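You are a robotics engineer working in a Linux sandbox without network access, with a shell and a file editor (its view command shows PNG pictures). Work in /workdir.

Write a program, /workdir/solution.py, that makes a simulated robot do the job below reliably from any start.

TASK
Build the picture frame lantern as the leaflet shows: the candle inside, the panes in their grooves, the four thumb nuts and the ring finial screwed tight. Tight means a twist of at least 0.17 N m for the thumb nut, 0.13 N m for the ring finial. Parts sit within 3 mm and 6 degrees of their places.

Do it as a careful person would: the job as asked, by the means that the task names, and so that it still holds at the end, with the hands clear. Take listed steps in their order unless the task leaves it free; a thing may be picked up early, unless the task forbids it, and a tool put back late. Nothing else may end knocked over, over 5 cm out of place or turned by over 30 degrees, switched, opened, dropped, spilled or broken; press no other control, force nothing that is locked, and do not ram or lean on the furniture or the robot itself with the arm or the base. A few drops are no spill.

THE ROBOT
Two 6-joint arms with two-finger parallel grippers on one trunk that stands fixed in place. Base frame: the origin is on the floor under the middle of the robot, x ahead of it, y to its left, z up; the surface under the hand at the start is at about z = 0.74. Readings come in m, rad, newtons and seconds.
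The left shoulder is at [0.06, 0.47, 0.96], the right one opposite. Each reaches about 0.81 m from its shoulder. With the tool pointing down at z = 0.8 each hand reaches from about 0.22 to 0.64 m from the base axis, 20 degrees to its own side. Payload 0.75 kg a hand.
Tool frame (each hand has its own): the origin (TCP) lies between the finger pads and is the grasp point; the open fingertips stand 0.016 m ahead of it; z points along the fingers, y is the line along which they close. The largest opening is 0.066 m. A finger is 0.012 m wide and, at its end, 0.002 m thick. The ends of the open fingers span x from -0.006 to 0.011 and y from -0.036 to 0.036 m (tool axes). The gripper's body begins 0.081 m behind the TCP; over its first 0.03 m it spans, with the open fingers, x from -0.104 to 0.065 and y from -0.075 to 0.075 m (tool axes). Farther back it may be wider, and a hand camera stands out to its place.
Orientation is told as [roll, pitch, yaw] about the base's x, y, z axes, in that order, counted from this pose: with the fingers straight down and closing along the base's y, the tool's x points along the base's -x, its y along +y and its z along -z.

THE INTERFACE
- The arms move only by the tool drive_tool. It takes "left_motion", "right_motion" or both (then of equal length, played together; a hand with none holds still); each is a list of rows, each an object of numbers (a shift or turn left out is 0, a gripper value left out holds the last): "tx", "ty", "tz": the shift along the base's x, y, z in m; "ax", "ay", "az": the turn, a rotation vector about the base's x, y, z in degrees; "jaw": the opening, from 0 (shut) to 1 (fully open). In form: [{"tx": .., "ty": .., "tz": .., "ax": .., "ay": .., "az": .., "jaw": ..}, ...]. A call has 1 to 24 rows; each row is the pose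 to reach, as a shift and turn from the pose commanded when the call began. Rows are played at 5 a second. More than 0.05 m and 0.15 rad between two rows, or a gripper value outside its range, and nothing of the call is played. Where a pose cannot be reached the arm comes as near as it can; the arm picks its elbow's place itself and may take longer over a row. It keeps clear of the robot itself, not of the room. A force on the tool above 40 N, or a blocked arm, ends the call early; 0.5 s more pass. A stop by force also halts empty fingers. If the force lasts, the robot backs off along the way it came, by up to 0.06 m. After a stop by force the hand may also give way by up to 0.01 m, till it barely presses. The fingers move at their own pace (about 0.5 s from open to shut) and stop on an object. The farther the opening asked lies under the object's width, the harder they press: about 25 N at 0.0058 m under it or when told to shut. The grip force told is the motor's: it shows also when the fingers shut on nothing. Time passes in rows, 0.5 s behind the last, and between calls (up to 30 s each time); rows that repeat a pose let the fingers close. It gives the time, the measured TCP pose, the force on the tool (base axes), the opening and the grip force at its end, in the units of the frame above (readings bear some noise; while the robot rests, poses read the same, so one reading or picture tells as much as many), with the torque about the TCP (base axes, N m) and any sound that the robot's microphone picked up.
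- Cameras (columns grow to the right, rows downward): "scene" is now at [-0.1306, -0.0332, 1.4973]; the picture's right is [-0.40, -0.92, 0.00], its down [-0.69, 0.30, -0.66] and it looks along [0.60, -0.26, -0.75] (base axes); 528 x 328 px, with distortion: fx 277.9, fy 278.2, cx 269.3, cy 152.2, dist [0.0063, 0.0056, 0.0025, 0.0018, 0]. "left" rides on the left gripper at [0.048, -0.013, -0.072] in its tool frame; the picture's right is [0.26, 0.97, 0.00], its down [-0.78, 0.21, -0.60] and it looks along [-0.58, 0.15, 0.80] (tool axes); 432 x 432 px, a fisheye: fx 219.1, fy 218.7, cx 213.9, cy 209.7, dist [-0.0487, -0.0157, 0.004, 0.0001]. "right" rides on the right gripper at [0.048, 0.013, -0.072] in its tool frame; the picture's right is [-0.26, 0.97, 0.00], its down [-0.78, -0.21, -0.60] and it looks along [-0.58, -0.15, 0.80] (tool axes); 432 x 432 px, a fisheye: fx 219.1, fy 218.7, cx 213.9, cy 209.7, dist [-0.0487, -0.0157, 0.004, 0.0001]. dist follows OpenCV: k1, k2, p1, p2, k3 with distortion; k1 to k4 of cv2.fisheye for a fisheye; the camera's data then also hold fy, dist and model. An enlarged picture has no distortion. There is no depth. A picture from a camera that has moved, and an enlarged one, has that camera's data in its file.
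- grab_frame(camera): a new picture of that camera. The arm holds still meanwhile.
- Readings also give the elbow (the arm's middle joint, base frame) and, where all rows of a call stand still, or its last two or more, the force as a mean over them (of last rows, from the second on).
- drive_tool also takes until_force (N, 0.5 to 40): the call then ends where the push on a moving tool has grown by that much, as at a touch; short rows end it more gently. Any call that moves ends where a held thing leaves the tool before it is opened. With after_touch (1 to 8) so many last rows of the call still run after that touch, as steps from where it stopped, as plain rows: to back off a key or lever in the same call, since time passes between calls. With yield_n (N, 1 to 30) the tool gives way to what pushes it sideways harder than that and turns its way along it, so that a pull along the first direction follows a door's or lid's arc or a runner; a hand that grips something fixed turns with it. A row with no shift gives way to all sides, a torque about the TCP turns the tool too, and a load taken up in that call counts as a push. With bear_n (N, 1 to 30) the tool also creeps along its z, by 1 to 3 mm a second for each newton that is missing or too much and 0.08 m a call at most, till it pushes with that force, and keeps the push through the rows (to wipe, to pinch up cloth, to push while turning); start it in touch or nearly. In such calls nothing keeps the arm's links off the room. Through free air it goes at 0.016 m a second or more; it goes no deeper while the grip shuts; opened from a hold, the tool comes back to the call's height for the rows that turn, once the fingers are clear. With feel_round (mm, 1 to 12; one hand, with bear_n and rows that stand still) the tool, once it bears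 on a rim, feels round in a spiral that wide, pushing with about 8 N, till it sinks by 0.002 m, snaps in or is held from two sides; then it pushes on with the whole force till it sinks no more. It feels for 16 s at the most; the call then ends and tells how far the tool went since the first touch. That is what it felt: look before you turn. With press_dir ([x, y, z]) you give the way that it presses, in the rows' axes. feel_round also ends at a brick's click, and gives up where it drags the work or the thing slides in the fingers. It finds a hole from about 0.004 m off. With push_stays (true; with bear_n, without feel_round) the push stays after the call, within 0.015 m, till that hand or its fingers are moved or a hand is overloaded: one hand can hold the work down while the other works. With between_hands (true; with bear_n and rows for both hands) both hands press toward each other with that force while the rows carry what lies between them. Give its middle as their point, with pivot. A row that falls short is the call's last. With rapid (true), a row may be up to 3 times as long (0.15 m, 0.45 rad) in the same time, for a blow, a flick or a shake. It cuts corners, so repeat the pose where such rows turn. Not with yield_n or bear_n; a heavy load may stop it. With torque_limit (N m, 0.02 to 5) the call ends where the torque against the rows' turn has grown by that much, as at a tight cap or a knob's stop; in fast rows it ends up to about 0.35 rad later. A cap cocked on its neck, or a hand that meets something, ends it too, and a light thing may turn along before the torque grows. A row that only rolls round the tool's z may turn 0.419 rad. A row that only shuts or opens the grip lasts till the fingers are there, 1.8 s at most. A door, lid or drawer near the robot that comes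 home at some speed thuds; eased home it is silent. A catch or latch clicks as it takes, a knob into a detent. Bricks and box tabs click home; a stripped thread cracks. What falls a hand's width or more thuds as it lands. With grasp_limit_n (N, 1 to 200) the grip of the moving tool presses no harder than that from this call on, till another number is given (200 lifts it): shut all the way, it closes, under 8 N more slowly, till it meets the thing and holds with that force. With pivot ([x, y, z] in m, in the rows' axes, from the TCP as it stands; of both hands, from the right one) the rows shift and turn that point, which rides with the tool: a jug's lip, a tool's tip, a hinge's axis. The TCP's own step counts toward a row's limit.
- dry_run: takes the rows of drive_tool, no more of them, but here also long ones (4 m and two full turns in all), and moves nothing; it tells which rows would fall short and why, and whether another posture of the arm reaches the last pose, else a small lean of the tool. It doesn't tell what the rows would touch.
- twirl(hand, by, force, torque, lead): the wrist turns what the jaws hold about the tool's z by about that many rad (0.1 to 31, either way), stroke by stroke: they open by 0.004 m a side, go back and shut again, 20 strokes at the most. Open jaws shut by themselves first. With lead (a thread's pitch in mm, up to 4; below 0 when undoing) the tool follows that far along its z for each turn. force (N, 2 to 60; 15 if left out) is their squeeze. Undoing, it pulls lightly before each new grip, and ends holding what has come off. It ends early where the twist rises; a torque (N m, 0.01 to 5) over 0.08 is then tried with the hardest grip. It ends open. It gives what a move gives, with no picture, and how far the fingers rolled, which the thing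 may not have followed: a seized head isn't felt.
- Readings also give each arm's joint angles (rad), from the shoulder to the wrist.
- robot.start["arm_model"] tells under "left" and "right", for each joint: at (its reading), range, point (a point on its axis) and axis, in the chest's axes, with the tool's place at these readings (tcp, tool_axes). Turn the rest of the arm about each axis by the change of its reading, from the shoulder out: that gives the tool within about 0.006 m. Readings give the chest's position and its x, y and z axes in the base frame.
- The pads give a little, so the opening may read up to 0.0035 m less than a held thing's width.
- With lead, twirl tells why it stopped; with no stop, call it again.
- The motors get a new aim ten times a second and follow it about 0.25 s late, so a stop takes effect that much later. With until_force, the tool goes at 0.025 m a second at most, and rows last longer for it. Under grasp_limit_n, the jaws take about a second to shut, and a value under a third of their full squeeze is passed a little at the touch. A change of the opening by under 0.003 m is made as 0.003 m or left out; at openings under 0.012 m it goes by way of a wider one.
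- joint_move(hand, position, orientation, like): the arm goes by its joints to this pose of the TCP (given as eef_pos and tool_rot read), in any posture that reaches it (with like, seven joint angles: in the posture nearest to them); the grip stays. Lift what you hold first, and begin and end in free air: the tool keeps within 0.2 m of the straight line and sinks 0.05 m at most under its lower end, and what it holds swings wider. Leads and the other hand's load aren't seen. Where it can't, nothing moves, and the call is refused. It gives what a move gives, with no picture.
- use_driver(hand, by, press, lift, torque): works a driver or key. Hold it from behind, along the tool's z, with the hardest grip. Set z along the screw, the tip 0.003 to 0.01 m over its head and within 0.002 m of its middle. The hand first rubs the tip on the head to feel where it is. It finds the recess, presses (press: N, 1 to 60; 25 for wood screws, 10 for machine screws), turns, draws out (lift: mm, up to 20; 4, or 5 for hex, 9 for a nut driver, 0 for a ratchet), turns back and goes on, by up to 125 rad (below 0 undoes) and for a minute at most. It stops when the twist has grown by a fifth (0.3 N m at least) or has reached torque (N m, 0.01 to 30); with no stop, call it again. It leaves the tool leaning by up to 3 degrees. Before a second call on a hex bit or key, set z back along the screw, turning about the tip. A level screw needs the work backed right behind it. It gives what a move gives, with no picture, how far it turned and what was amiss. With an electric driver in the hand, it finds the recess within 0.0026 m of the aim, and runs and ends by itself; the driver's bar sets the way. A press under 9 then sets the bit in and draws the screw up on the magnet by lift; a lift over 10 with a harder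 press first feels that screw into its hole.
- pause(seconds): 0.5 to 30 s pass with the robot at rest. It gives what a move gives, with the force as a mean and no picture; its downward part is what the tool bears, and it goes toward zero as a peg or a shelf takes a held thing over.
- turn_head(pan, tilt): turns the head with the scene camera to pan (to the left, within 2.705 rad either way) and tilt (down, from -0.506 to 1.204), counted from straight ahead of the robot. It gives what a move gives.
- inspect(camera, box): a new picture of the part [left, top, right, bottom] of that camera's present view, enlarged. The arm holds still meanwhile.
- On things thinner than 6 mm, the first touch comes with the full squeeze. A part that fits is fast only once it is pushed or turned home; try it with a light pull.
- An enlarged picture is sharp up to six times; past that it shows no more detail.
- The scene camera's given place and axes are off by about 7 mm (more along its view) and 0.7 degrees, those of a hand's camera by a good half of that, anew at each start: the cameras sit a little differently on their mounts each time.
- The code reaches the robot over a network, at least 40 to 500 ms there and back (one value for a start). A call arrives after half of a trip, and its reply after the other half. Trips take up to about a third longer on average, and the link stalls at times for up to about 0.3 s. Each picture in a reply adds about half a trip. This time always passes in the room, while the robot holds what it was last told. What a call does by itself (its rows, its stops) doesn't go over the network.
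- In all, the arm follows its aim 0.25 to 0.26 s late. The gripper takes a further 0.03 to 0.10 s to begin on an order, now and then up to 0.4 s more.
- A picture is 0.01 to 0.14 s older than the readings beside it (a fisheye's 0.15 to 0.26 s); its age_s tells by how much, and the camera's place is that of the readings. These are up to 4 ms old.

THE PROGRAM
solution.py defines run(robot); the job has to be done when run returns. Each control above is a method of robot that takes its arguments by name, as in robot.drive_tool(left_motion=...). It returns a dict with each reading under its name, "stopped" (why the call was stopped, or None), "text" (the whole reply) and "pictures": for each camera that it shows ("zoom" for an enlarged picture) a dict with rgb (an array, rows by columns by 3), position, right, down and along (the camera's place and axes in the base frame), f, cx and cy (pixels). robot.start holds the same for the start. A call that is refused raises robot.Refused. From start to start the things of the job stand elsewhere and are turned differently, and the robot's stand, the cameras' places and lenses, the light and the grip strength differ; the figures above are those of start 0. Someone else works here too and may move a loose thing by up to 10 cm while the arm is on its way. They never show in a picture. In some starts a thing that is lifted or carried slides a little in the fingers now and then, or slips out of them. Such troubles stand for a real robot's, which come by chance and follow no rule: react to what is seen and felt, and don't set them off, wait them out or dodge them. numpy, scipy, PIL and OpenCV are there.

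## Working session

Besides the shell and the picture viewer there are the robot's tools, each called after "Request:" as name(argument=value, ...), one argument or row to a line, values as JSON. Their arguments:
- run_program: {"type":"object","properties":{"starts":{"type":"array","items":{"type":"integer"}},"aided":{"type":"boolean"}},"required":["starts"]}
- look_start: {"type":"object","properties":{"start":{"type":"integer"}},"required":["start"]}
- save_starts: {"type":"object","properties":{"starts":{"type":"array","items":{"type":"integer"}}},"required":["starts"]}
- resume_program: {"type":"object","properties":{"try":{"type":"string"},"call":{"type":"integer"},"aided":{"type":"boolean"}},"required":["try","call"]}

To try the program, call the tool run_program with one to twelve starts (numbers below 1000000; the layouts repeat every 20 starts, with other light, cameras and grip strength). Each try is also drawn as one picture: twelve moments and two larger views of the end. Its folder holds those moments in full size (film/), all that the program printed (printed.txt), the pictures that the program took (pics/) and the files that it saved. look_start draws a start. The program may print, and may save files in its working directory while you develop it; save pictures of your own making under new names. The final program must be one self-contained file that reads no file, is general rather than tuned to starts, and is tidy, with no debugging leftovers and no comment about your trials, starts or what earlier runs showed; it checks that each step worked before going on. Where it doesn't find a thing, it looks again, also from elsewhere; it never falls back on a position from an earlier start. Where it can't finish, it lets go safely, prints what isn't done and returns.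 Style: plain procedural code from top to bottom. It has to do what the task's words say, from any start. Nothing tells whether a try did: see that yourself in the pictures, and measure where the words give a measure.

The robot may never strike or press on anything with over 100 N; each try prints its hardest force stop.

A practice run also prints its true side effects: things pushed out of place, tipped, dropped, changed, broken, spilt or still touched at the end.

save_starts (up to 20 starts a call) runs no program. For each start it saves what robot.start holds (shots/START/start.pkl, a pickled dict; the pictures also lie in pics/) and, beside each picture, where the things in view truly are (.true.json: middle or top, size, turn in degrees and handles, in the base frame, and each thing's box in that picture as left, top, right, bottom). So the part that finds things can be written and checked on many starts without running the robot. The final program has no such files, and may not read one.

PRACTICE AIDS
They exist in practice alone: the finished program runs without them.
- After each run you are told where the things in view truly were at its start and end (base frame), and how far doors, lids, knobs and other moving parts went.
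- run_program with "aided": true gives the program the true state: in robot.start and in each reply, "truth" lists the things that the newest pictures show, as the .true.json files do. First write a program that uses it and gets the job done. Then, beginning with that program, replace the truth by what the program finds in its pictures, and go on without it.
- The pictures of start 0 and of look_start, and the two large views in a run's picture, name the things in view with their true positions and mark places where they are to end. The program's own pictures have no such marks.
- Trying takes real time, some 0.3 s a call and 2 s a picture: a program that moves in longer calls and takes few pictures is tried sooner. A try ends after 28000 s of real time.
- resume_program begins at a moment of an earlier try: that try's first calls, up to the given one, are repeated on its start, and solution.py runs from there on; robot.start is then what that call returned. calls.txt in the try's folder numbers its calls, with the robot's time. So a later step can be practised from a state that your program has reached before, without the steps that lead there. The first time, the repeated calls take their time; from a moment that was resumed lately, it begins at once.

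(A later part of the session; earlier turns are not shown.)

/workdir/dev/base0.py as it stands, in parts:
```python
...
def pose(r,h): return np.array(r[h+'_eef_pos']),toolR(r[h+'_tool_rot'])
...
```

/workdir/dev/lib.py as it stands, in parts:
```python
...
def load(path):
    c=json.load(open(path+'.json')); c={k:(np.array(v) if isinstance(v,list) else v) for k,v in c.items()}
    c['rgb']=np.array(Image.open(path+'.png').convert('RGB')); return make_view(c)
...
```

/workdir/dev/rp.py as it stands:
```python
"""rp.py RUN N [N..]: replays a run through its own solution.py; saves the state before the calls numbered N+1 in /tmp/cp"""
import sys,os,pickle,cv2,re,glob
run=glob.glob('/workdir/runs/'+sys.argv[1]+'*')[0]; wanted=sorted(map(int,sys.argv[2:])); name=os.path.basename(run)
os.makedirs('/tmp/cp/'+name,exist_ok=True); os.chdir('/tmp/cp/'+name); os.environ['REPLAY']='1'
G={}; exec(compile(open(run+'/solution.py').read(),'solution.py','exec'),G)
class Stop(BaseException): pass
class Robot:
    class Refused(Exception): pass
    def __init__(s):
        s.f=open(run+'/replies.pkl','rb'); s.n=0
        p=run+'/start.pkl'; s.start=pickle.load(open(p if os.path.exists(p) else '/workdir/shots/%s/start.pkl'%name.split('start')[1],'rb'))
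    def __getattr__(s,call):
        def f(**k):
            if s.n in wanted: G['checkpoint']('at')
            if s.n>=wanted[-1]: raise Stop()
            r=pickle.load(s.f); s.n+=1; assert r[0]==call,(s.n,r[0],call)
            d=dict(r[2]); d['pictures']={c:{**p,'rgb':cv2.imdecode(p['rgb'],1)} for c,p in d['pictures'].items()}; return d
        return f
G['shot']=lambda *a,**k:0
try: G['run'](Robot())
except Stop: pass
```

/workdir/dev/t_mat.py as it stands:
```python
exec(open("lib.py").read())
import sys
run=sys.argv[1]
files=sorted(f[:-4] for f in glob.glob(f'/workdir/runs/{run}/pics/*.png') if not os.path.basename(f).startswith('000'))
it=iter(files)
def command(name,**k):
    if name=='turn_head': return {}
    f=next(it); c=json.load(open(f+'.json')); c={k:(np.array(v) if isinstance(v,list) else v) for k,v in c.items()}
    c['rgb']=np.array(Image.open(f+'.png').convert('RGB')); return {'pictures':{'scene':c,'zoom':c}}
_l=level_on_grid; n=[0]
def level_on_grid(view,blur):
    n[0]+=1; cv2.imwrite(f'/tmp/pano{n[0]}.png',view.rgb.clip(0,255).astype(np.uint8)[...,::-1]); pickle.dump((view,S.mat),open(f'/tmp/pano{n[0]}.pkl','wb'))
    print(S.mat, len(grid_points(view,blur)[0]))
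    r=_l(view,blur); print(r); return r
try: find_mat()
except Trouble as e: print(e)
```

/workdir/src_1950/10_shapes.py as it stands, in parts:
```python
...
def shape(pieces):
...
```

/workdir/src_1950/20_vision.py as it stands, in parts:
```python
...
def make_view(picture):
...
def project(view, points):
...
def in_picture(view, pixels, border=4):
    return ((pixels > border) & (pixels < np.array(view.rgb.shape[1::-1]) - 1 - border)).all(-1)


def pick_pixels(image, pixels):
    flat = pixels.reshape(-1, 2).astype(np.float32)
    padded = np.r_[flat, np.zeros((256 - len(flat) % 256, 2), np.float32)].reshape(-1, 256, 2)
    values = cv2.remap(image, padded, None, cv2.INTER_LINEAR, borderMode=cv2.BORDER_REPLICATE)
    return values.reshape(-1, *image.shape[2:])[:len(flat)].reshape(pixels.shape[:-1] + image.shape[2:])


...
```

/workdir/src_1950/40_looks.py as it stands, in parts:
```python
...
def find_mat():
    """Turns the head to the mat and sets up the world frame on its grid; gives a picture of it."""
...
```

Request:
run_program(
  starts=[82,83,84,85,86,87,88,89],
)

```text
start 82: the program ran to its end; ended at 1661 s after 1070 calls; force stops 0; side effects: none; picture: runs/046_start82/film.png
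truly, at the start (base frame, m): candle cup middle [0.353, 0.108, 0.759], turned -90.0 degrees; beaded ring middle [0.383, 0.008, 0.761], turned -90.0 degrees; unlit candle middle [0.353, 0.188, 0.776], turned -90.0 degrees; grooved post middle [0.368, -0.297, 0.804], turned -90.0 degrees; framed pane middle [0.488, -0.316, 0.8], turned 0.0 degrees; grooved post middle [0.368, -0.357, 0.804], turned -90.0 degrees; framed pane middle [0.488, -0.371, 0.8], turned 0.0 degrees; grooved post middle [0.368, -0.417, 0.804], turned -90.0 degrees; framed pane middle [0.488, -0.426, 0.8], turned 0.0 degrees; grooved post middle [0.368, -0.477, 0.804], turned -90.0 degrees; framed pane middle [0.488, -0.481, 0.8], turned 0.0 degrees; lantern crown plate middle [0.478, 0.158, 0.762], turned -90.0 degrees; lantern roof middle [0.498, 0.008, 0.781], turned -90.0 degrees; round hood middle [0.288, 0.008, 0.752], turned -90.0 degrees; thumb nut middle [0.283, -0.297, 0.754], turned -90.0 degrees; thumb nut middle [0.283, -0.357, 0.754], turned -90.0 degrees
truly, at the end (base frame, m): candle cup middle [0.429, -0.167, 0.771], turned -93.0 degrees; beaded ring middle [0.429, -0.166, 0.769], turned -126.0 degrees; unlit candle middle [0.428, -0.166, 0.792], turned -93.0 degrees; grooved post middle [0.481, -0.119, 0.816], turned -93.0 degrees; framed pane middle [0.478, -0.169, 0.818], turned 87.0 degrees; grooved post middle [0.476, -0.219, 0.816], turned -93.0 degrees; framed pane middle [0.431, -0.117, 0.818], turned -3.0 degrees; grooved post middle [0.381, -0.114, 0.816], turned -93.0 degrees; framed pane middle [0.426, -0.216, 0.818], turned -3.0 degrees; grooved post middle [0.376, -0.214, 0.816], turned -94.0 degrees; framed pane middle [0.379, -0.164, 0.818], turned 87.0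 degrees; lantern crown plate middle [0.429, -0.166, 0.878], turned -93.0 degrees; lantern roof middle [0.429, -0.166, 0.91], turned -94.0 degrees; round hood middle [0.43, -0.166, 0.93], turned -95.0 degrees; thumb nut middle [0.481, -0.119, 0.89], turned 89.0 degrees; thumb nut middle [0.476, -0.219, 0.89], turned 81.0 degrees
The lantern is built.

start 83: the program ran to its end; ended at 1954 s after 1133 calls; force stops 0; side effects: none; picture: runs/046_start83/film.png
truly, at the start (base frame, m): candle cup middle [0.353, 0.108, 0.759], turned -90.0 degrees; beaded ring middle [0.383, 0.008, 0.761], turned -90.0 degrees; unlit candle middle [0.353, 0.188, 0.776], turned -90.0 degrees; grooved post middle [0.368, -0.297, 0.804], turned -90.0 degrees; framed pane middle [0.488, -0.316, 0.8], turned 0.0 degrees; grooved post middle [0.368, -0.357, 0.804], turned -90.0 degrees; framed pane middle [0.488, -0.371, 0.8], turned 0.0 degrees; grooved post middle [0.368, -0.417, 0.804], turned -90.0 degrees; framed pane middle [0.488, -0.426, 0.8], turned 0.0 degrees; grooved post middle [0.368, -0.477, 0.804], turned -90.0 degrees; framed pane middle [0.488, -0.481, 0.8], turned 0.0 degrees; lantern crown plate middle [0.478, 0.158, 0.762], turned -90.0 degrees; lantern roof middle [0.498, 0.008, 0.781], turned -90.0 degrees; round hood middle [0.288, 0.008, 0.752], turned -90.0 degrees; thumb nut middle [0.283, -0.297, 0.754], turned -90.0 degrees; thumb nut middle [0.283, -0.357, 0.754], turned -90.0 degrees
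truly, at the end (base frame, m): candle cup middle [0.434, -0.171, 0.771], turned -94.0 degrees; beaded ring middle [0.435, -0.171, 0.769], turned -127.0 degrees; unlit candle middle [0.434, -0.171, 0.792], turned -94.0 degrees; grooved post middle [0.487, -0.125, 0.816], turned -94.0 degrees; framed pane middle [0.484, -0.175, 0.818], turned 86.0 degrees; grooved post middle [0.48, -0.225, 0.816], turned -94.0 degrees; grooved post middle [0.387, -0.118, 0.816], turned -94.0 degrees; framed pane middle [0.431, -0.221, 0.818], turned -4.0 degrees; grooved post middle [0.38, -0.218, 0.816], turned -93.0 degrees; framed pane middle [0.384, -0.169, 0.818], turned -94.0 degrees; lantern crown plate middle [0.434, -0.171, 0.878], turned -94.0 degrees; lantern roof middle [0.434, -0.171, 0.91], turned -95.0 degrees; round hood middle [0.434, -0.172, 0.93], turned -95.0 degrees; thumb nut middle [0.487, -0.125, 0.89], turned 99.0 degrees; thumb nut middle [0.48, -0.225, 0.89], turned 89.0 degrees; thumb nut middle [0.387, -0.118, 0.89], turned 101.0 degrees
The lantern is built.

start 84: the program ran to its end; ended at 1705 s after 1128 calls; force stops 0; side effects: none; picture: runs/046_start84/film.png
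truly, at the start (base frame, m): candle cup middle [0.353, 0.108, 0.759], turned -90.0 degrees; beaded ring middle [0.383, 0.008, 0.761], turned -90.0 degrees; unlit candle middle [0.353, 0.188, 0.776], turned -90.0 degrees; grooved post middle [0.368, -0.297, 0.804], turned -90.0 degrees; framed pane middle [0.488, -0.316, 0.8], turned 0.0 degrees; grooved post middle [0.368, -0.357, 0.804], turned -90.0 degrees; framed pane middle [0.488, -0.371, 0.8], turned 0.0 degrees; grooved post middle [0.368, -0.417, 0.804], turned -90.0 degrees; framed pane middle [0.488, -0.426, 0.8], turned 0.0 degrees; grooved post middle [0.368, -0.477, 0.804], turned -90.0 degrees; framed pane middle [0.488, -0.481, 0.8], turned 0.0 degrees; lantern crown plate middle [0.478, 0.158, 0.762], turned -90.0 degrees; lantern roof middle [0.498, 0.008, 0.781], turned -90.0 degrees; round hood middle [0.288, 0.008, 0.752], turned -90.0 degrees; thumb nut middle [0.283, -0.297, 0.754], turned -90.0 degrees; thumb nut middle [0.283, -0.357, 0.754], turned -90.0 degrees
truly, at the end (base frame, m): candle cup middle [0.437, -0.171, 0.771], turned -75.0 degrees; beaded ring middle [0.437, -0.17, 0.769], turned -105.0 degrees; unlit candle middle [0.437, -0.171, 0.792], turned -93.0 degrees; grooved post middle [0.491, -0.123, 0.816], turned -95.0 degrees; framed pane middle [0.487, -0.173, 0.818], turned 87.0 degrees; grooved post middle [0.485, -0.223, 0.816], turned -93.0 degrees; framed pane middle [0.44, -0.12, 0.818], turned -3.0 degrees; grooved post middle [0.391, -0.117, 0.816], turned -92.0 degrees; framed pane middle [0.434, -0.22, 0.818], turned -3.0 degrees; grooved post middle [0.385, -0.217, 0.816], turned -93.0 degrees; framed pane middle [0.388, -0.168, 0.818], turned -93.0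 degrees; lantern crown plate middle [0.438, -0.171, 0.878], turned -93.0 degrees; lantern roof middle [0.438, -0.171, 0.91], turned -94.0 degrees; round hood middle [0.438, -0.171, 0.93], turned -96.0 degrees; thumb nut middle [0.49, -0.123, 0.89], turned 98.0 degrees; thumb nut middle [0.485, -0.223, 0.89], turned 87.0 degrees
The lantern is built.

start 85: the program ran to its end; ended at 1017 s after 654 calls; force stops 0; side effects: none; picture: runs/046_start85/film.png
truly, at the start (base frame, m): candle cup middle [0.353, 0.108, 0.759], turned -90.0 degrees; beaded ring middle [0.383, 0.008, 0.761], turned -90.0 degrees; unlit candle middle [0.353, 0.188, 0.776], turned -90.0 degrees; grooved post middle [0.368, -0.297, 0.804], turned -90.0 degrees; framed pane middle [0.488, -0.316, 0.8], turned 0.0 degrees; grooved post middle [0.368, -0.357, 0.804], turned -90.0 degrees; framed pane middle [0.488, -0.371, 0.8], turned 0.0 degrees; grooved post middle [0.368, -0.417, 0.804], turned -90.0 degrees; framed pane middle [0.488, -0.426, 0.8], turned 0.0 degrees; grooved post middle [0.368, -0.477, 0.804], turned -90.0 degrees; framed pane middle [0.488, -0.481, 0.8], turned 0.0 degrees; lantern crown plate middle [0.478, 0.158, 0.762], turned -90.0 degrees; lantern roof middle [0.498, 0.008, 0.781], turned -90.0 degrees; round hood middle [0.288, 0.008, 0.752], turned -90.0 degrees; thumb nut middle [0.283, -0.297, 0.754], turned -90.0 degrees; thumb nut middle [0.283, -0.357, 0.754], turned -90.0 degrees
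truly, at the end (base frame, m): candle cup middle [0.435, -0.163, 0.771], turned -89.0 degrees; beaded ring middle [0.434, -0.162, 0.769], turned -100.0 degrees; unlit candle middle [0.434, -0.164, 0.792], turned -88.0 degrees; grooved post middle [0.484, -0.112, 0.816], turned -90.0 degrees; framed pane middle [0.49, -0.314, 0.8], turned 0.0 degrees; grooved post middle [0.486, -0.212, 0.816], turned -89.0 degrees; framed pane middle [0.492, -0.374, 0.8], turned 0.0 degrees; grooved post middle [0.434, -0.384, 0.756], turned -28.0 degrees; framed pane middle [0.488, -0.428, 0.8], turned 0.0 degrees; grooved post middle [0.368, -0.476, 0.804], turned -90.0 degrees; framed pane middle [0.488, -0.483, 0.8], turned 0.0 degrees; lantern crown plate middle [0.478, 0.158, 0.762], turned -90.0 degrees; lantern roof middle [0.498, 0.008, 0.781], turned -90.0 degrees; round hood middle [0.288, 0.009, 0.752], turned -90.0 degrees; thumb nut middle [0.283, -0.296, 0.754], turned -90.0 degrees; thumb nut middle [0.283, -0.356, 0.754], turned -90.0 degrees
Trying again: the post is not in the hand
Trying again: the right arm was stopped on its way
Trying again: the right arm was stopped on its way
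Trying again: the right arm was stopped on its way
Trying again: the right arm was stopped on its way
Trying again: the right arm was stopped on its way
Trying again: the right arm was stopped on its way
Stopped, as the post could not be put in its place. Not done: post, post, pane, pane, pane, pane, crown plate, thumb nut, thumb nut, thumb nut, thumb nut, roof, hood, ring finial

start 86: the program ran to its end; ended at 1736 s after 1049 calls; force stops 0; side effects: none; picture: runs/046_start86/film.png
truly, at the start (base frame, m): candle cup middle [0.353, 0.108, 0.759], turned -90.0 degrees; beaded ring middle [0.383, 0.008, 0.761], turned -90.0 degrees; unlit candle middle [0.353, 0.188, 0.776], turned -90.0 degrees; grooved post middle [0.368, -0.297, 0.804], turned -90.0 degrees; framed pane middle [0.488, -0.316, 0.8], turned 0.0 degrees; grooved post middle [0.368, -0.357, 0.804], turned -90.0 degrees; framed pane middle [0.488, -0.371, 0.8], turned 0.0 degrees; grooved post middle [0.368, -0.417, 0.804], turned -90.0 degrees; framed pane middle [0.488, -0.426, 0.8], turned 0.0 degrees; grooved post middle [0.368, -0.477, 0.804], turned -90.0 degrees; framed pane middle [0.488, -0.481, 0.8], turned 0.0 degrees; lantern crown plate middle [0.478, 0.158, 0.762], turned -90.0 degrees; lantern roof middle [0.498, 0.008, 0.781], turned -90.0 degrees; round hood middle [0.288, 0.008, 0.752], turned -90.0 degrees; thumb nut middle [0.283, -0.297, 0.754], turned -90.0 degrees; thumb nut middle [0.283, -0.357, 0.754], turned -90.0 degrees
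truly, at the end (base frame, m): candle cup middle [0.43, -0.167, 0.771], turned -93.0 degrees; beaded ring middle [0.43, -0.167, 0.769], turned -127.0 degrees; unlit candle middle [0.43, -0.168, 0.792], turned -93.0 degrees; grooved post middle [0.483, -0.12, 0.816], turned -93.0 degrees; framed pane middle [0.48, -0.169, 0.818], turned 87.0 degrees; grooved post middle [0.478, -0.219, 0.816], turned -93.0 degrees; framed pane middle [0.434, -0.117, 0.818], turned -3.0 degrees; grooved post middle [0.384, -0.114, 0.816], turned -91.0 degrees; framed pane middle [0.429, -0.216, 0.818], turned -3.0 degrees; grooved post middle [0.378, -0.214, 0.816], turned -93.0 degrees; framed pane middle [0.382, -0.164, 0.818], turned 87.0 degrees; lantern crown plate middle [0.431, -0.166, 0.878], turned -93.0 degrees; lantern roof middle [0.431, -0.166, 0.91], turned -94.0 degrees; round hood middle [0.431, -0.166, 0.93], turned -94.0 degrees; thumb nut middle [0.483, -0.12, 0.89], turned 92.0 degrees; thumb nut middle [0.478, -0.22, 0.89], turned 84.0 degrees
Trying again: the crown plate is not in the hand
The lantern is built.

start 87: the program ran to its end; ended at 1742 s after 1106 calls; force stops 0; side effects: none; picture: runs/046_start87/film.png
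truly, at the start (base frame, m): candle cup middle [0.353, 0.108, 0.759], turned -90.0 degrees; beaded ring middle [0.383, 0.008, 0.761], turned -90.0 degrees; unlit candle middle [0.353, 0.188, 0.776], turned -90.0 degrees; grooved post middle [0.368, -0.297, 0.804], turned -90.0 degrees; framed pane middle [0.488, -0.316, 0.8], turned 0.0 degrees; grooved post middle [0.368, -0.357, 0.804], turned -90.0 degrees; framed pane middle [0.488, -0.371, 0.8], turned 0.0 degrees; grooved post middle [0.368, -0.417, 0.804], turned -90.0 degrees; framed pane middle [0.488, -0.426, 0.8], turned 0.0 degrees; grooved post middle [0.368, -0.477, 0.804], turned -90.0 degrees; framed pane middle [0.488, -0.481, 0.8], turned 0.0 degrees; lantern crown plate middle [0.478, 0.158, 0.762], turned -90.0 degrees; lantern roof middle [0.498, 0.008, 0.781], turned -90.0 degrees; round hood middle [0.288, 0.008, 0.752], turned -90.0 degrees; thumb nut middle [0.283, -0.297, 0.754], turned -90.0 degrees; thumb nut middle [0.283, -0.357, 0.754], turned -90.0 degrees
truly, at the end (base frame, m): candle cup middle [0.416, -0.17, 0.771], turned -94.0 degrees; beaded ring middle [0.417, -0.169, 0.769], turned -103.0 degrees; unlit candle middle [0.416, -0.17, 0.792], turned -94.0 degrees; grooved post middle [0.469, -0.123, 0.816], turned -93.0 degrees; framed pane middle [0.466, -0.173, 0.818], turned 86.0 degrees; grooved post middle [0.463, -0.223, 0.816], turned -94.0 degrees; framed pane middle [0.419, -0.12, 0.818], turned -4.0 degrees; grooved post middle [0.369, -0.117, 0.816], turned -93.0 degrees; framed pane middle [0.413, -0.219, 0.818], turned -4.0 degrees; grooved post middle [0.363, -0.216, 0.816], turned -93.0 degrees; framed pane middle [0.366, -0.166, 0.818], turned -94.0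 degrees; lantern crown plate middle [0.417, -0.17, 0.878], turned -94.0 degrees; lantern roof middle [0.417, -0.17, 0.91], turned -95.0 degrees; round hood middle [0.417, -0.169, 0.93], turned -96.0 degrees; thumb nut middle [0.469, -0.123, 0.89], turned 93.0 degrees; thumb nut middle [0.463, -0.223, 0.89], turned 83.0 degrees
The lantern is built.

start 88: the program ran to its end; ended at 1773 s after 1190 calls; force stops 0; side effects: none; picture: runs/046_start88/film.png
truly, at the start (base frame, m): candle cup middle [0.353, 0.108, 0.759], turned -90.0 degrees; beaded ring middle [0.383, 0.008, 0.761], turned -90.0 degrees; unlit candle middle [0.353, 0.188, 0.776], turned -90.0 degrees; grooved post middle [0.368, -0.297, 0.804], turned -90.0 degrees; framed pane middle [0.488, -0.316, 0.8], turned 0.0 degrees; grooved post middle [0.368, -0.357, 0.804], turned -90.0 degrees; framed pane middle [0.488, -0.371, 0.8], turned 0.0 degrees; grooved post middle [0.368, -0.417, 0.804], turned -90.0 degrees; framed pane middle [0.488, -0.426, 0.8], turned 0.0 degrees; grooved post middle [0.368, -0.477, 0.804], turned -90.0 degrees; framed pane middle [0.488, -0.481, 0.8], turned 0.0 degrees; lantern crown plate middle [0.478, 0.158, 0.762], turned -90.0 degrees; lantern roof middle [0.498, 0.008, 0.781], turned -90.0 degrees; round hood middle [0.288, 0.008, 0.752], turned -90.0 degrees; thumb nut middle [0.283, -0.297, 0.754], turned -90.0 degrees; thumb nut middle [0.283, -0.357, 0.754], turned -90.0 degrees
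truly, at the end (base frame, m): candle cup middle [0.43, -0.169, 0.771], turned -92.0 degrees; beaded ring middle [0.429, -0.17, 0.769], turned -150.0 degrees; unlit candle middle [0.43, -0.169, 0.792], turned -93.0 degrees; grooved post middle [0.482, -0.122, 0.816], turned -94.0 degrees; framed pane middle [0.479, -0.172, 0.818], turned 87.0 degrees; grooved post middle [0.477, -0.222, 0.816], turned -93.0 degrees; framed pane middle [0.433, -0.119, 0.818], turned -3.0 degrees; grooved post middle [0.382, -0.116, 0.816], turned -93.0 degrees; framed pane middle [0.427, -0.22, 0.818], turned -3.0 degrees; grooved post middle [0.377, -0.217, 0.816], turned -95.0 degrees; framed pane middle [0.38, -0.166, 0.818], turned 87.0 degrees; lantern crown plate middle [0.43, -0.169, 0.878], turned -94.0 degrees; lantern roof middle [0.43, -0.169, 0.91], turned -95.0 degrees; round hood middle [0.43, -0.169, 0.93], turned -89.0 degrees; thumb nut middle [0.482, -0.122, 0.89], turned 90.0 degrees; thumb nut middle [0.477, -0.222, 0.89], turned 83.0 degrees
Trying again: the crown plate is not seated
Trying again: the thumb nut is not where it was
The lantern is built.

start 89: the program crashed; ended at 17 s after 13 calls; force stops 0; side effects: none; picture: runs/046_start89/film.png
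truly, at the start (base frame, m): candle cup middle [0.353, 0.108, 0.759], turned -90.0 degrees; beaded ring middle [0.383, 0.008, 0.761], turned -90.0 degrees; unlit candle middle [0.353, 0.188, 0.776], turned -90.0 degrees; grooved post middle [0.368, -0.297, 0.804], turned -90.0 degrees; framed pane middle [0.488, -0.316, 0.8], turned 0.0 degrees; grooved post middle [0.368, -0.357, 0.804], turned -90.0 degrees; framed pane middle [0.488, -0.371, 0.8], turned 0.0 degrees; grooved post middle [0.368, -0.417, 0.804], turned -90.0 degrees; framed pane middle [0.488, -0.426, 0.8], turned 0.0 degrees; grooved post middle [0.368, -0.477, 0.804], turned -90.0 degrees; framed pane middle [0.488, -0.481, 0.8], turned 0.0 degrees; lantern crown plate middle [0.478, 0.158, 0.762], turned -90.0 degrees; lantern roof middle [0.498, 0.008, 0.781], turned -90.0 degrees; round hood middle [0.288, 0.008, 0.752], turned -90.0 degrees; thumb nut middle [0.283, -0.297, 0.754], turned -90.0 degrees; thumb nut middle [0.283, -0.357, 0.754], turned -90.0 degrees
truly, at the end (base frame, m): candle cup middle [0.353, 0.108, 0.759], turned -90.0 degrees; beaded ring middle [0.383, 0.008, 0.761], turned -90.0 degrees; unlit candle middle [0.353, 0.188, 0.776], turned -90.0 degrees; grooved post middle [0.368, -0.297, 0.804], turned -90.0 degrees; framed pane middle [0.488, -0.316, 0.8], turned 0.0 degrees; grooved post middle [0.368, -0.357, 0.804], turned -90.0 degrees; framed pane middle [0.488, -0.371, 0.8], turned 0.0 degrees; grooved post middle [0.368, -0.417, 0.804], turned -90.0 degrees; framed pane middle [0.488, -0.426, 0.8], turned 0.0 degrees; grooved post middle [0.368, -0.477, 0.804], turned -90.0 degrees; framed pane middle [0.488, -0.481, 0.8], turned 0.0 degrees; lantern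 crown plate middle [0.478, 0.158, 0.762], turned -90.0 degrees; lantern roof middle [0.498, 0.008, 0.781], turned -90.0 degrees; round hood middle [0.288, 0.008, 0.752], turned -90.0 degrees; thumb nut middle [0.283, -0.297, 0.754], turned -90.0 degrees; thumb nut middle [0.283, -0.357, 0.754], turned -90.0 degrees
Traceback (most recent call last):
  File "solution.py", line 2363, in run
    set_up(robot)
    ~~~~~~^^^^^^^
  File "solution.py", line 2428, in set_up
    _set_up(robot)
    ~~~~~~~^^^^^^^
  File "solution.py", line 2325, in set_up
    survey(find_mat())
           ~~~~~~~~^^
  File "solution.py", line 869, in find_mat
    if any(level_on_grid(view, blur) for blur in (1.5, 2.0, 1.2)):
       ~~~^^^^^^^^^^^^^^^^^^^^^^^^^^^^^^^^^^^^^^^^^^^^^^^^^^^^^^^
  File "solution.py", line 869, in <genexpr>
    if any(level_on_grid(view, blur) for blur in (1.5, 2.0, 1.2)):
           ~~~~~~~~~~~~~^^^^^^^^^^^^
  File "solution.py", line 882, in level_on_grid
    centre = S.mat.mean(0)
             ^^^^^^^^^^
AttributeError: 'NoneType' object has no attribute 'mean'
```

```bash
cd /workdir/dev; cat ../runs/046_start89/log.txt; cat > t_mat4.py <<'EOF'
exec(open("t_mat.py").read().split("try: find_mat")[0])
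try: find_mat()
except Exception as e: print(repr(e))
EOF
python3 t_mat4.py 046_start89; python3 -c "
import cv2
a=cv2.imread('/tmp/pano1.png'); b=cv2.imread(sorted(__import__('glob').glob('/workdir/runs/046_start89/pics/*scene.png'))[-1]); print(a.shape)
import numpy as np
h=max(a.shape[0],b.shape[0]); p=lambda x: np.pad(x,((0,h-x.shape[0]),(0,0),(0,0)))
cv2.imwrite('/tmp/v.png',np.concatenate([p(a),p(b)],1))"
```

```text
[13 15s] level 1.5 2133 0.95 [-5.31 -1.61 -9.53 -1.47  5.26 -2.67]
[13 15s] level 2.0 1927 0.92 [-4.98 -2.06 -9.14 -1.45  5.64  0.88]
[[ 0.25 -0.03  0.74]
 [ 0.25 -0.53  0.74]
 [ 0.43 -0.53  0.74]
 [ 0.43 -0.03  0.74]] 2133
level 1.5 2133 0.95 [-5.31 -1.61 -9.53 -1.47  5.26 -2.67]
False
None 1927
level 2.0 1927 0.92 [-4.98 -2.06 -9.14 -1.45  5.64  0.88]
AttributeError("'NoneType' object has no attribute 'mean'")
(562, 767, 3)
```

View /tmp/v.png

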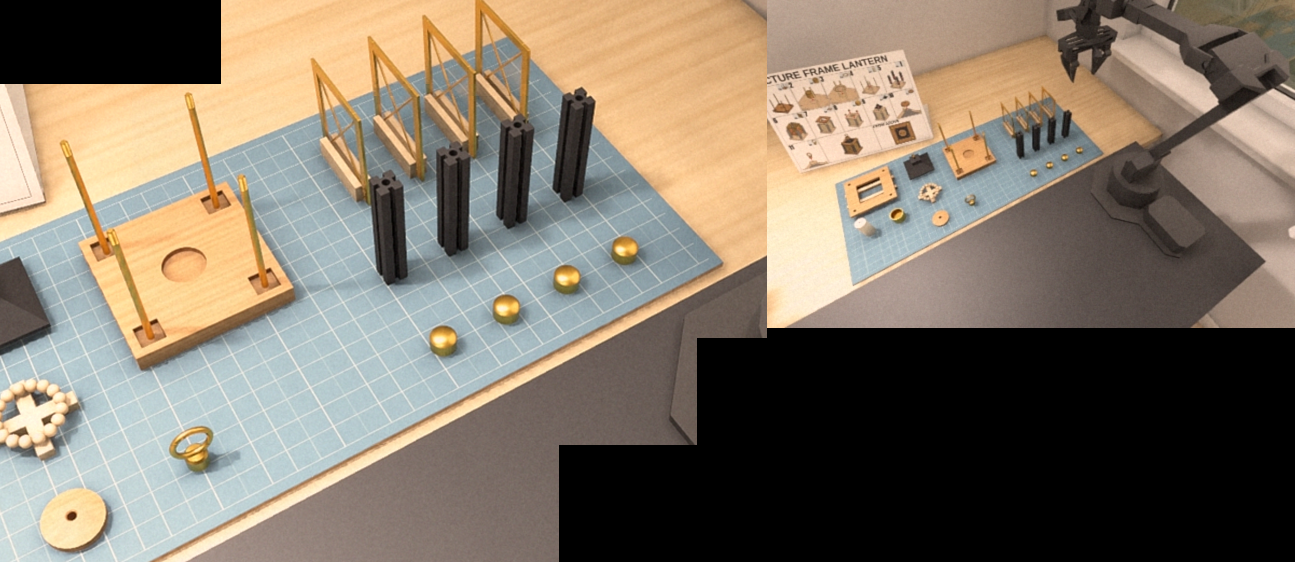

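Request:
save_starts(
  starts=[89,1000,1001,1002,1003,1004,1005,1006,1007,1008,1009,1010,1011,1012,1013,1014,1015,1016,1017,1018],
)

```text
shots/89: start.pkl, pics/000_scene.true.json, pics/000_right.true.json, pics/000_left.true.json
shots/1000: start.pkl, pics/000_scene.true.json, pics/000_right.true.json, pics/000_left.true.json
shots/1001: start.pkl, pics/000_scene.true.json, pics/000_right.true.json, pics/000_left.true.json
shots/1002: start.pkl, pics/000_scene.true.json, pics/000_right.true.json, pics/000_left.true.json
shots/1003: start.pkl, pics/000_scene.true.json, pics/000_right.true.json, pics/000_left.true.json
shots/1004: start.pkl, pics/000_scene.true.json, pics/000_right.true.json, pics/000_left.true.json
shots/1005: start.pkl, pics/000_scene.true.json, pics/000_right.true.json, pics/000_left.true.json
shots/1006: start.pkl, pics/000_scene.true.json, pics/000_right.true.json, pics/000_left.true.json
shots/1007: start.pkl, pics/000_scene.true.json, pics/000_right.true.json, pics/000_left.true.json
shots/1008: start.pkl, pics/000_scene.true.json, pics/000_right.true.json, pics/000_left.true.json
shots/1009: start.pkl, pics/000_scene.true.json, pics/000_right.true.json, pics/000_left.true.json
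shots/1010: start.pkl, pics/000_scene.true.json, pics/000_right.true.json, pics/000_left.true.json
shots/1011: start.pkl, pics/000_scene.true.json, pics/000_right.true.json, pics/000_left.true.json
shots/1012: start.pkl, pics/000_scene.true.json, pics/000_right.true.json, pics/000_left.true.json
shots/1013: start.pkl, pics/000_scene.true.json, pics/000_right.true.json, pics/000_left.true.json
shots/1014: start.pkl, pics/000_scene.true.json, pics/000_right.true.json, pics/000_left.true.json
shots/1015: start.pkl, pics/000_scene.true.json, pics/000_right.true.json, pics/000_left.true.json
shots/1016: start.pkl, pics/000_scene.true.json, pics/000_right.true.json, pics/000_left.true.json
shots/1017: start.pkl, pics/000_scene.true.json, pics/000_right.true.json, pics/000_left.true.json
shots/1018: start.pkl, pics/000_scene.true.json, pics/000_right.true.json, pics/000_left.true.json
```

```bash
cd /workdir; ls shots | tr '\n' ' '; ls runs/*/start.pkl | wc -l; grep -n "is_blue\|rgb\[\.\.\., [012]\]\|\.rgb" src/*.py | grep -v "rgb.shape" | cut -c1-170
```

```text
0 1 10 1000 1001 1002 1003 1004 1005 1006 1007 1008 1009 1010 1011 1012 1013 1014 1015 1016 1017 1018 11 12 13 14 15 16 17 18 19 2 21 22 24 25 26 27 3 4 5 6 7 8 89 9 50
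src/20_vision.py:45:def is_blue(rgb):
src/20_vision.py:46:    return (rgb[..., 2] > 1.12 * rgb[..., 0] + 5) & (rgb[..., 2] > 60)
src/20_vision.py:51:    light = np.log(view.rgb @ np.float32([0.6, 0.4, 0]) + 10)
src/20_vision.py:58:    smooth = cv2.GaussianBlur(view.rgb, (0, 0), 1.0)
src/20_vision.py:60:    grain = np.percentile(np.r_[(half * level)[is_blue(smooth)], 0], 25) / level
src/20_vision.py:65:    keep = is_blue(one) & is_blue(other) & in_picture(view, pixels)
src/20_vision.py:131:        opened = cv2.morphologyEx(view.rgb, cv2.MORPH_OPEN, np.ones((width, width), np.uint8))
src/20_vision.py:132:        printed = is_blue(opened) & (view.rgb[..., 2] > 0.97 * view.rgb[..., 0])
src/20_vision.py:133:        view.plain = cv2.GaussianBlur(np.where(printed[..., None], opened, view.rgb), (0, 0), 0.8)
src/40_looks.py:26:    blue = is_blue(pick_pixels(cv2.GaussianBlur(view.rgb, (0, 0), 1.0), pixels)) & in_picture(view, pixels)
src/40_looks.py:43:    view.rgb = np.zeros((*((high - low) * zoom).astype(int)[::-1], 3), np.float32)
src/40_looks.py:54:        both, fresh = (cover > 0.5) & (view.rgb[..., 2] > 0), (cover > 0.5) & (view.rgb[..., 2] == 0)
src/40_looks.py:55:        gain = np.median(view.rgb[both] / rgb[both].clip(1), 0) if both.any() else 1
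src/40_looks.py:56:        view.rgb[fresh] = (gain * rgb[fresh]).clip(1)
src/40_looks.py:106:    blue = is_blue(rgb)
src/40_looks.py:109:    brass = rgb[..., 2] / mat[2] < 0.6 * rgb[..., 1] / mat[1]
src/50_plan.py:138:    bare = is_blue(view.plain)
src/75_hunt.py:68:    blind = view.rgb[..., 2] == 0
src/75_hunt.py:73:    blue = ndimage.binary_closing(is_blue(view.plain), border_value=1)
```

```bash
cd /workdir/dev; cat > t_col.py <<'EOF'
exec(open("lib.py").read())
files={}
for f in glob.glob('/workdir/shots/*/start.pkl'): files[int(f.split('/')[3])]=f
for f in glob.glob('/workdir/runs/*/start.pkl'): files.setdefault(int(f.split('start')[1].split('/')[0]),f)
x,y=np.meshgrid(np.arange(0.26,0.56,0.005),np.arange(-0.52,0.24,0.005)); pts=np.stack([x,y,0*x+0.745],-1).reshape(-1,3)
rows=[]
for n in sorted(files):
    st=pickle.load(open(files[n],'rb'))
    for cam in ('scene','left','right'):
        v=make_view(st['pictures'][cam]); px=project(v,pts); ok=in_picture(v,px)
        c=pick_pixels(cv2.GaussianBlur(v.rgb,(0,0),1),px)[ok]
        if len(c)<500: continue
        b=np.log((c[:,2]+1)/(c[:,0]+1)); br=c.mean(1)>70
        top=c[br][b[br]>np.percentile(b[br],75)]
        m=np.median(top,0); rows.append((n,cam,*m,m[2]/m[0],m[1]/np.sqrt(m[0]*m[2])))
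for cam in ('scene','left','right'):
    r=np.array([[a[0],*a[2:]] for a in rows if a[1]==cam]); print(cam,len(r)); print(np.percentile(r[:,1:],[0,5,25,50,75,95,100],axis=0).T)
    o=np.argsort(r[:,4]); print(r[o[:5]][:,[0,4]].ravel(), r[o[-3:]][:,[0,4]].ravel())
d={(a[0],a[1]):a[5] for a in rows}; k=[n for n in files if (n,'left') in d and (n,'scene') in d]
print(np.corrcoef([np.log(d[n,'scene']) for n in k],[np.log(d[n,'left']) for n in k])[0,1])
EOF
python3 t_col.py
```

```text
scene 93
[[117.21 119.35 129.41 135.75 142.23 156.32 165.55]
 [146.14 148.28 160.14 169.12 178.16 190.61 197.83]
 [158.48 165.88 176.58 187.38 197.56 209.21 220.2 ]
 [  1.15   1.3    1.35   1.38   1.42   1.48   1.57]
 [  1.03   1.04   1.05   1.06   1.06   1.07   1.08]]
[  89.      1.15 1017.      1.23    3.      1.24   46.      1.29    5.      1.29] [12.    1.49 52.    1.53 74.    1.57]
left 93
[[111.08 119.61 130.03 139.98 146.64 162.03 171.25]
 [148.16 153.81 164.44 176.85 187.06 202.59 212.87]
 [164.4  170.97 187.8  198.5  209.25 224.69 236.18]
 [  1.3    1.32   1.37   1.42   1.45   1.56   1.58]
 [  1.04   1.05   1.06   1.06   1.07   1.08   1.09]]
[11.    1.3  83.    1.3  13.    1.3  17.    1.3  56.    1.31] [  79.      1.57 1005.      1.57   14.      1.58]
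right 93
[[114.54 120.64 132.58 140.12 147.31 162.37 171.9 ]
 [141.68 154.57 165.   174.26 183.15 203.96 215.27]
 [154.82 170.83 182.33 191.94 204.33 230.01 236.81]
 [  1.19   1.3    1.34   1.38   1.42   1.5    1.67]
 [  1.03   1.04   1.06   1.06   1.07   1.08   1.09]]
[  82.      1.19    3.      1.27   18.      1.27   55.      1.27 1013.      1.29] [1009.      1.57   84.      1.59    7.      1.67]
0.23754981213945586
```

```bash
cd /workdir/dev; cat > t_col2.py <<'EOF'
exec(open("lib.py").read())
for run in ('046_start82','046_start84','046_start83'):
    out={}
    for f in sorted(glob.glob(f'/workdir/runs/{run}/pics/*.json'),key=lambda f:int(os.path.basename(f).split('_')[0]))[:400]:
        v=load(f[:-5]); p=v.pose[:3,3]
        cam='scene' if p[2]>1.4 else 'hand'
        c=cv2.GaussianBlur(v.rgb,(0,0),1.5).reshape(-1,3)+1; b=np.where(c.mean(1)>70,c[:,2]/c[:,0],0)
        m=b>1.08
        if m.mean()>0.3 or not f.endswith('zoom.json'): out.setdefault(cam,[]).append((int(os.path.basename(f).split('_')[0]),f[-9:-5][0],np.median(b[m]),np.percentile(b[m],85)))
    for cam,r in out.items(): print(run,cam,' '.join(f'{a}{k}:{b:.2f}/{c:.2f}' for a,k,b,c in r[:24]+r[24::12]))
EOF
python3 t_col2.py
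```

```text
046_start82 hand 0l:1.37/1.40 0i:1.16/1.19 23z:1.39/1.42 25z:1.39/1.42 30z:1.37/1.40 34z:1.40/1.42 42z:1.41/1.43 45z:1.38/1.42 48z:1.40/1.43 54z:1.19/1.22 56z:1.19/1.21 60z:1.19/1.22 64z:1.18/1.20 68z:1.18/1.21 72z:1.20/1.22 74z:1.19/1.22 77z:1.19/1.21 82z:1.20/1.22 83z:1.18/1.21 94z:1.19/1.21 111z:1.36/1.40 112z:1.39/1.41 116z:1.38/1.40 117z:1.37/1.39 120z:1.40/1.41 201z:1.41/1.42 251z:1.21/1.23 319z:1.21/1.22 382z:1.20/1.22 427z:1.21/1.22 481z:1.20/1.22 565z:1.22/1.24 717z:1.19/1.22 897z:1.21/1.23
046_start82 scene 0c:1.36/1.39 9c:1.37/1.43 11c:1.36/1.39 12z:1.36/1.40 14z:1.36/1.39 15z:1.37/1.40 18z:1.38/1.41 20z:1.42/1.44 84z:1.38/1.41 95z:1.38/1.41 99z:1.36/1.40 101z:1.36/1.39 102z:1.37/1.40 105z:1.38/1.41 107z:1.42/1.44 113z:1.36/1.41 121z:1.36/1.41 134z:1.37/1.41 144z:1.38/1.41 146z:1.38/1.41 153z:1.38/1.41 157z:1.38/1.41 163z:1.37/1.41 172z:1.38/1.40 175z:1.37/1.40 237z:1.37/1.40 346z:1.38/1.41 458z:1.38/1.41 520z:1.39/1.41 750z:1.38/1.40 957z:1.37/1.40
046_start84 hand 0l:1.44/1.47 0i:1.50/1.58 23z:1.49/1.52 27z:1.45/1.49 31z:1.47/1.49 39z:1.50/1.51 42z:1.47/1.50 45z:1.48/1.51 51z:1.59/1.63 53z:1.58/1.63 57z:1.59/1.65 61z:1.57/1.60 64z:1.61/1.64 68z:1.56/1.62 72z:1.61/1.64 74z:1.58/1.63 77z:1.58/1.61 82z:1.60/1.64 83z:1.57/1.62 96z:1.57/1.62 113z:1.45/1.49 114z:1.48/1.49 119z:1.48/1.50 120z:1.45/1.46 124z:1.48/1.49 196z:1.58/1.64 263z:1.61/1.64 340z:1.62/1.65 405z:1.62/1.64 447z:1.59/1.63 498z:1.61/1.64 550z:1.44/1.48 608z:1.59/1.63 719z:1.58/1.63 971z:1.62/1.65 1033z:1.59/1.63
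046_start84 scene 0c:1.39/1.43 9c:1.41/1.49 11c:1.40/1.44 12z:1.40/1.44 14z:1.40/1.44 15z:1.41/1.45 18z:1.43/1.46 20z:1.47/1.49 84z:1.42/1.46 97z:1.42/1.46 101z:1.40/1.44 103z:1.39/1.44 104z:1.41/1.45 107z:1.43/1.46 109z:1.47/1.49 115z:1.41/1.46 125z:1.39/1.46 137z:1.40/1.46 147z:1.43/1.46 149z:1.42/1.46 159z:1.43/1.46 163z:1.43/1.46 166z:1.42/1.46 173z:1.43/1.46 177z:1.43/1.46 233z:1.39/1.46 342z:1.44/1.47 459z:1.43/1.46 536z:1.43/1.46 720z:1.42/1.46
046_start83 hand 0l:1.27/1.30 0i:1.34/1.38 23z:1.31/1.33 26z:1.30/1.33 30z:1.29/1.32 34z:1.31/1.33 42z:1.32/1.33 45z:1.30/1.32 48z:1.31/1.34 54z:1.38/1.41 58z:1.38/1.42 62z:1.37/1.39 66z:1.37/1.40 70z:1.39/1.42 72z:1.37/1.41 75z:1.37/1.40 80z:1.39/1.42 81z:1.37/1.40 92z:1.38/1.41 109z:1.29/1.32 110z:1.31/1.32 115z:1.31/1.32 116z:1.29/1.31 120z:1.32/1.33 131z:1.39/1.43 205z:1.29/1.32 260z:1.41/1.43 330z:1.37/1.41 399z:1.39/1.41 460z:1.40/1.42 503z:1.39/1.40 577z:1.39/1.42 718z:1.37/1.41 899z:1.37/1.41 1042z:1.38/1.41
046_start83 scene 0c:1.31/1.34 9c:1.33/1.36 11c:1.32/1.35 12z:1.33/1.36 14z:1.32/1.35 15z:1.33/1.36 18z:1.35/1.37 20z:1.37/1.39 82z:1.34/1.37 93z:1.34/1.37 97z:1.33/1.36 99z:1.32/1.35 100z:1.33/1.36 103z:1.34/1.37 105z:1.37/1.39 111z:1.34/1.37 121z:1.33/1.38 133z:1.33/1.38 145z:1.35/1.37 147z:1.34/1.37 152z:1.35/1.37 156z:1.35/1.37 162z:1.34/1.37 173z:1.35/1.36 175z:1.34/1.36 239z:1.34/1.37 356z:1.36/1.38 483z:1.34/1.37 559z:1.30/1.36 890z:1.37/1.38
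```

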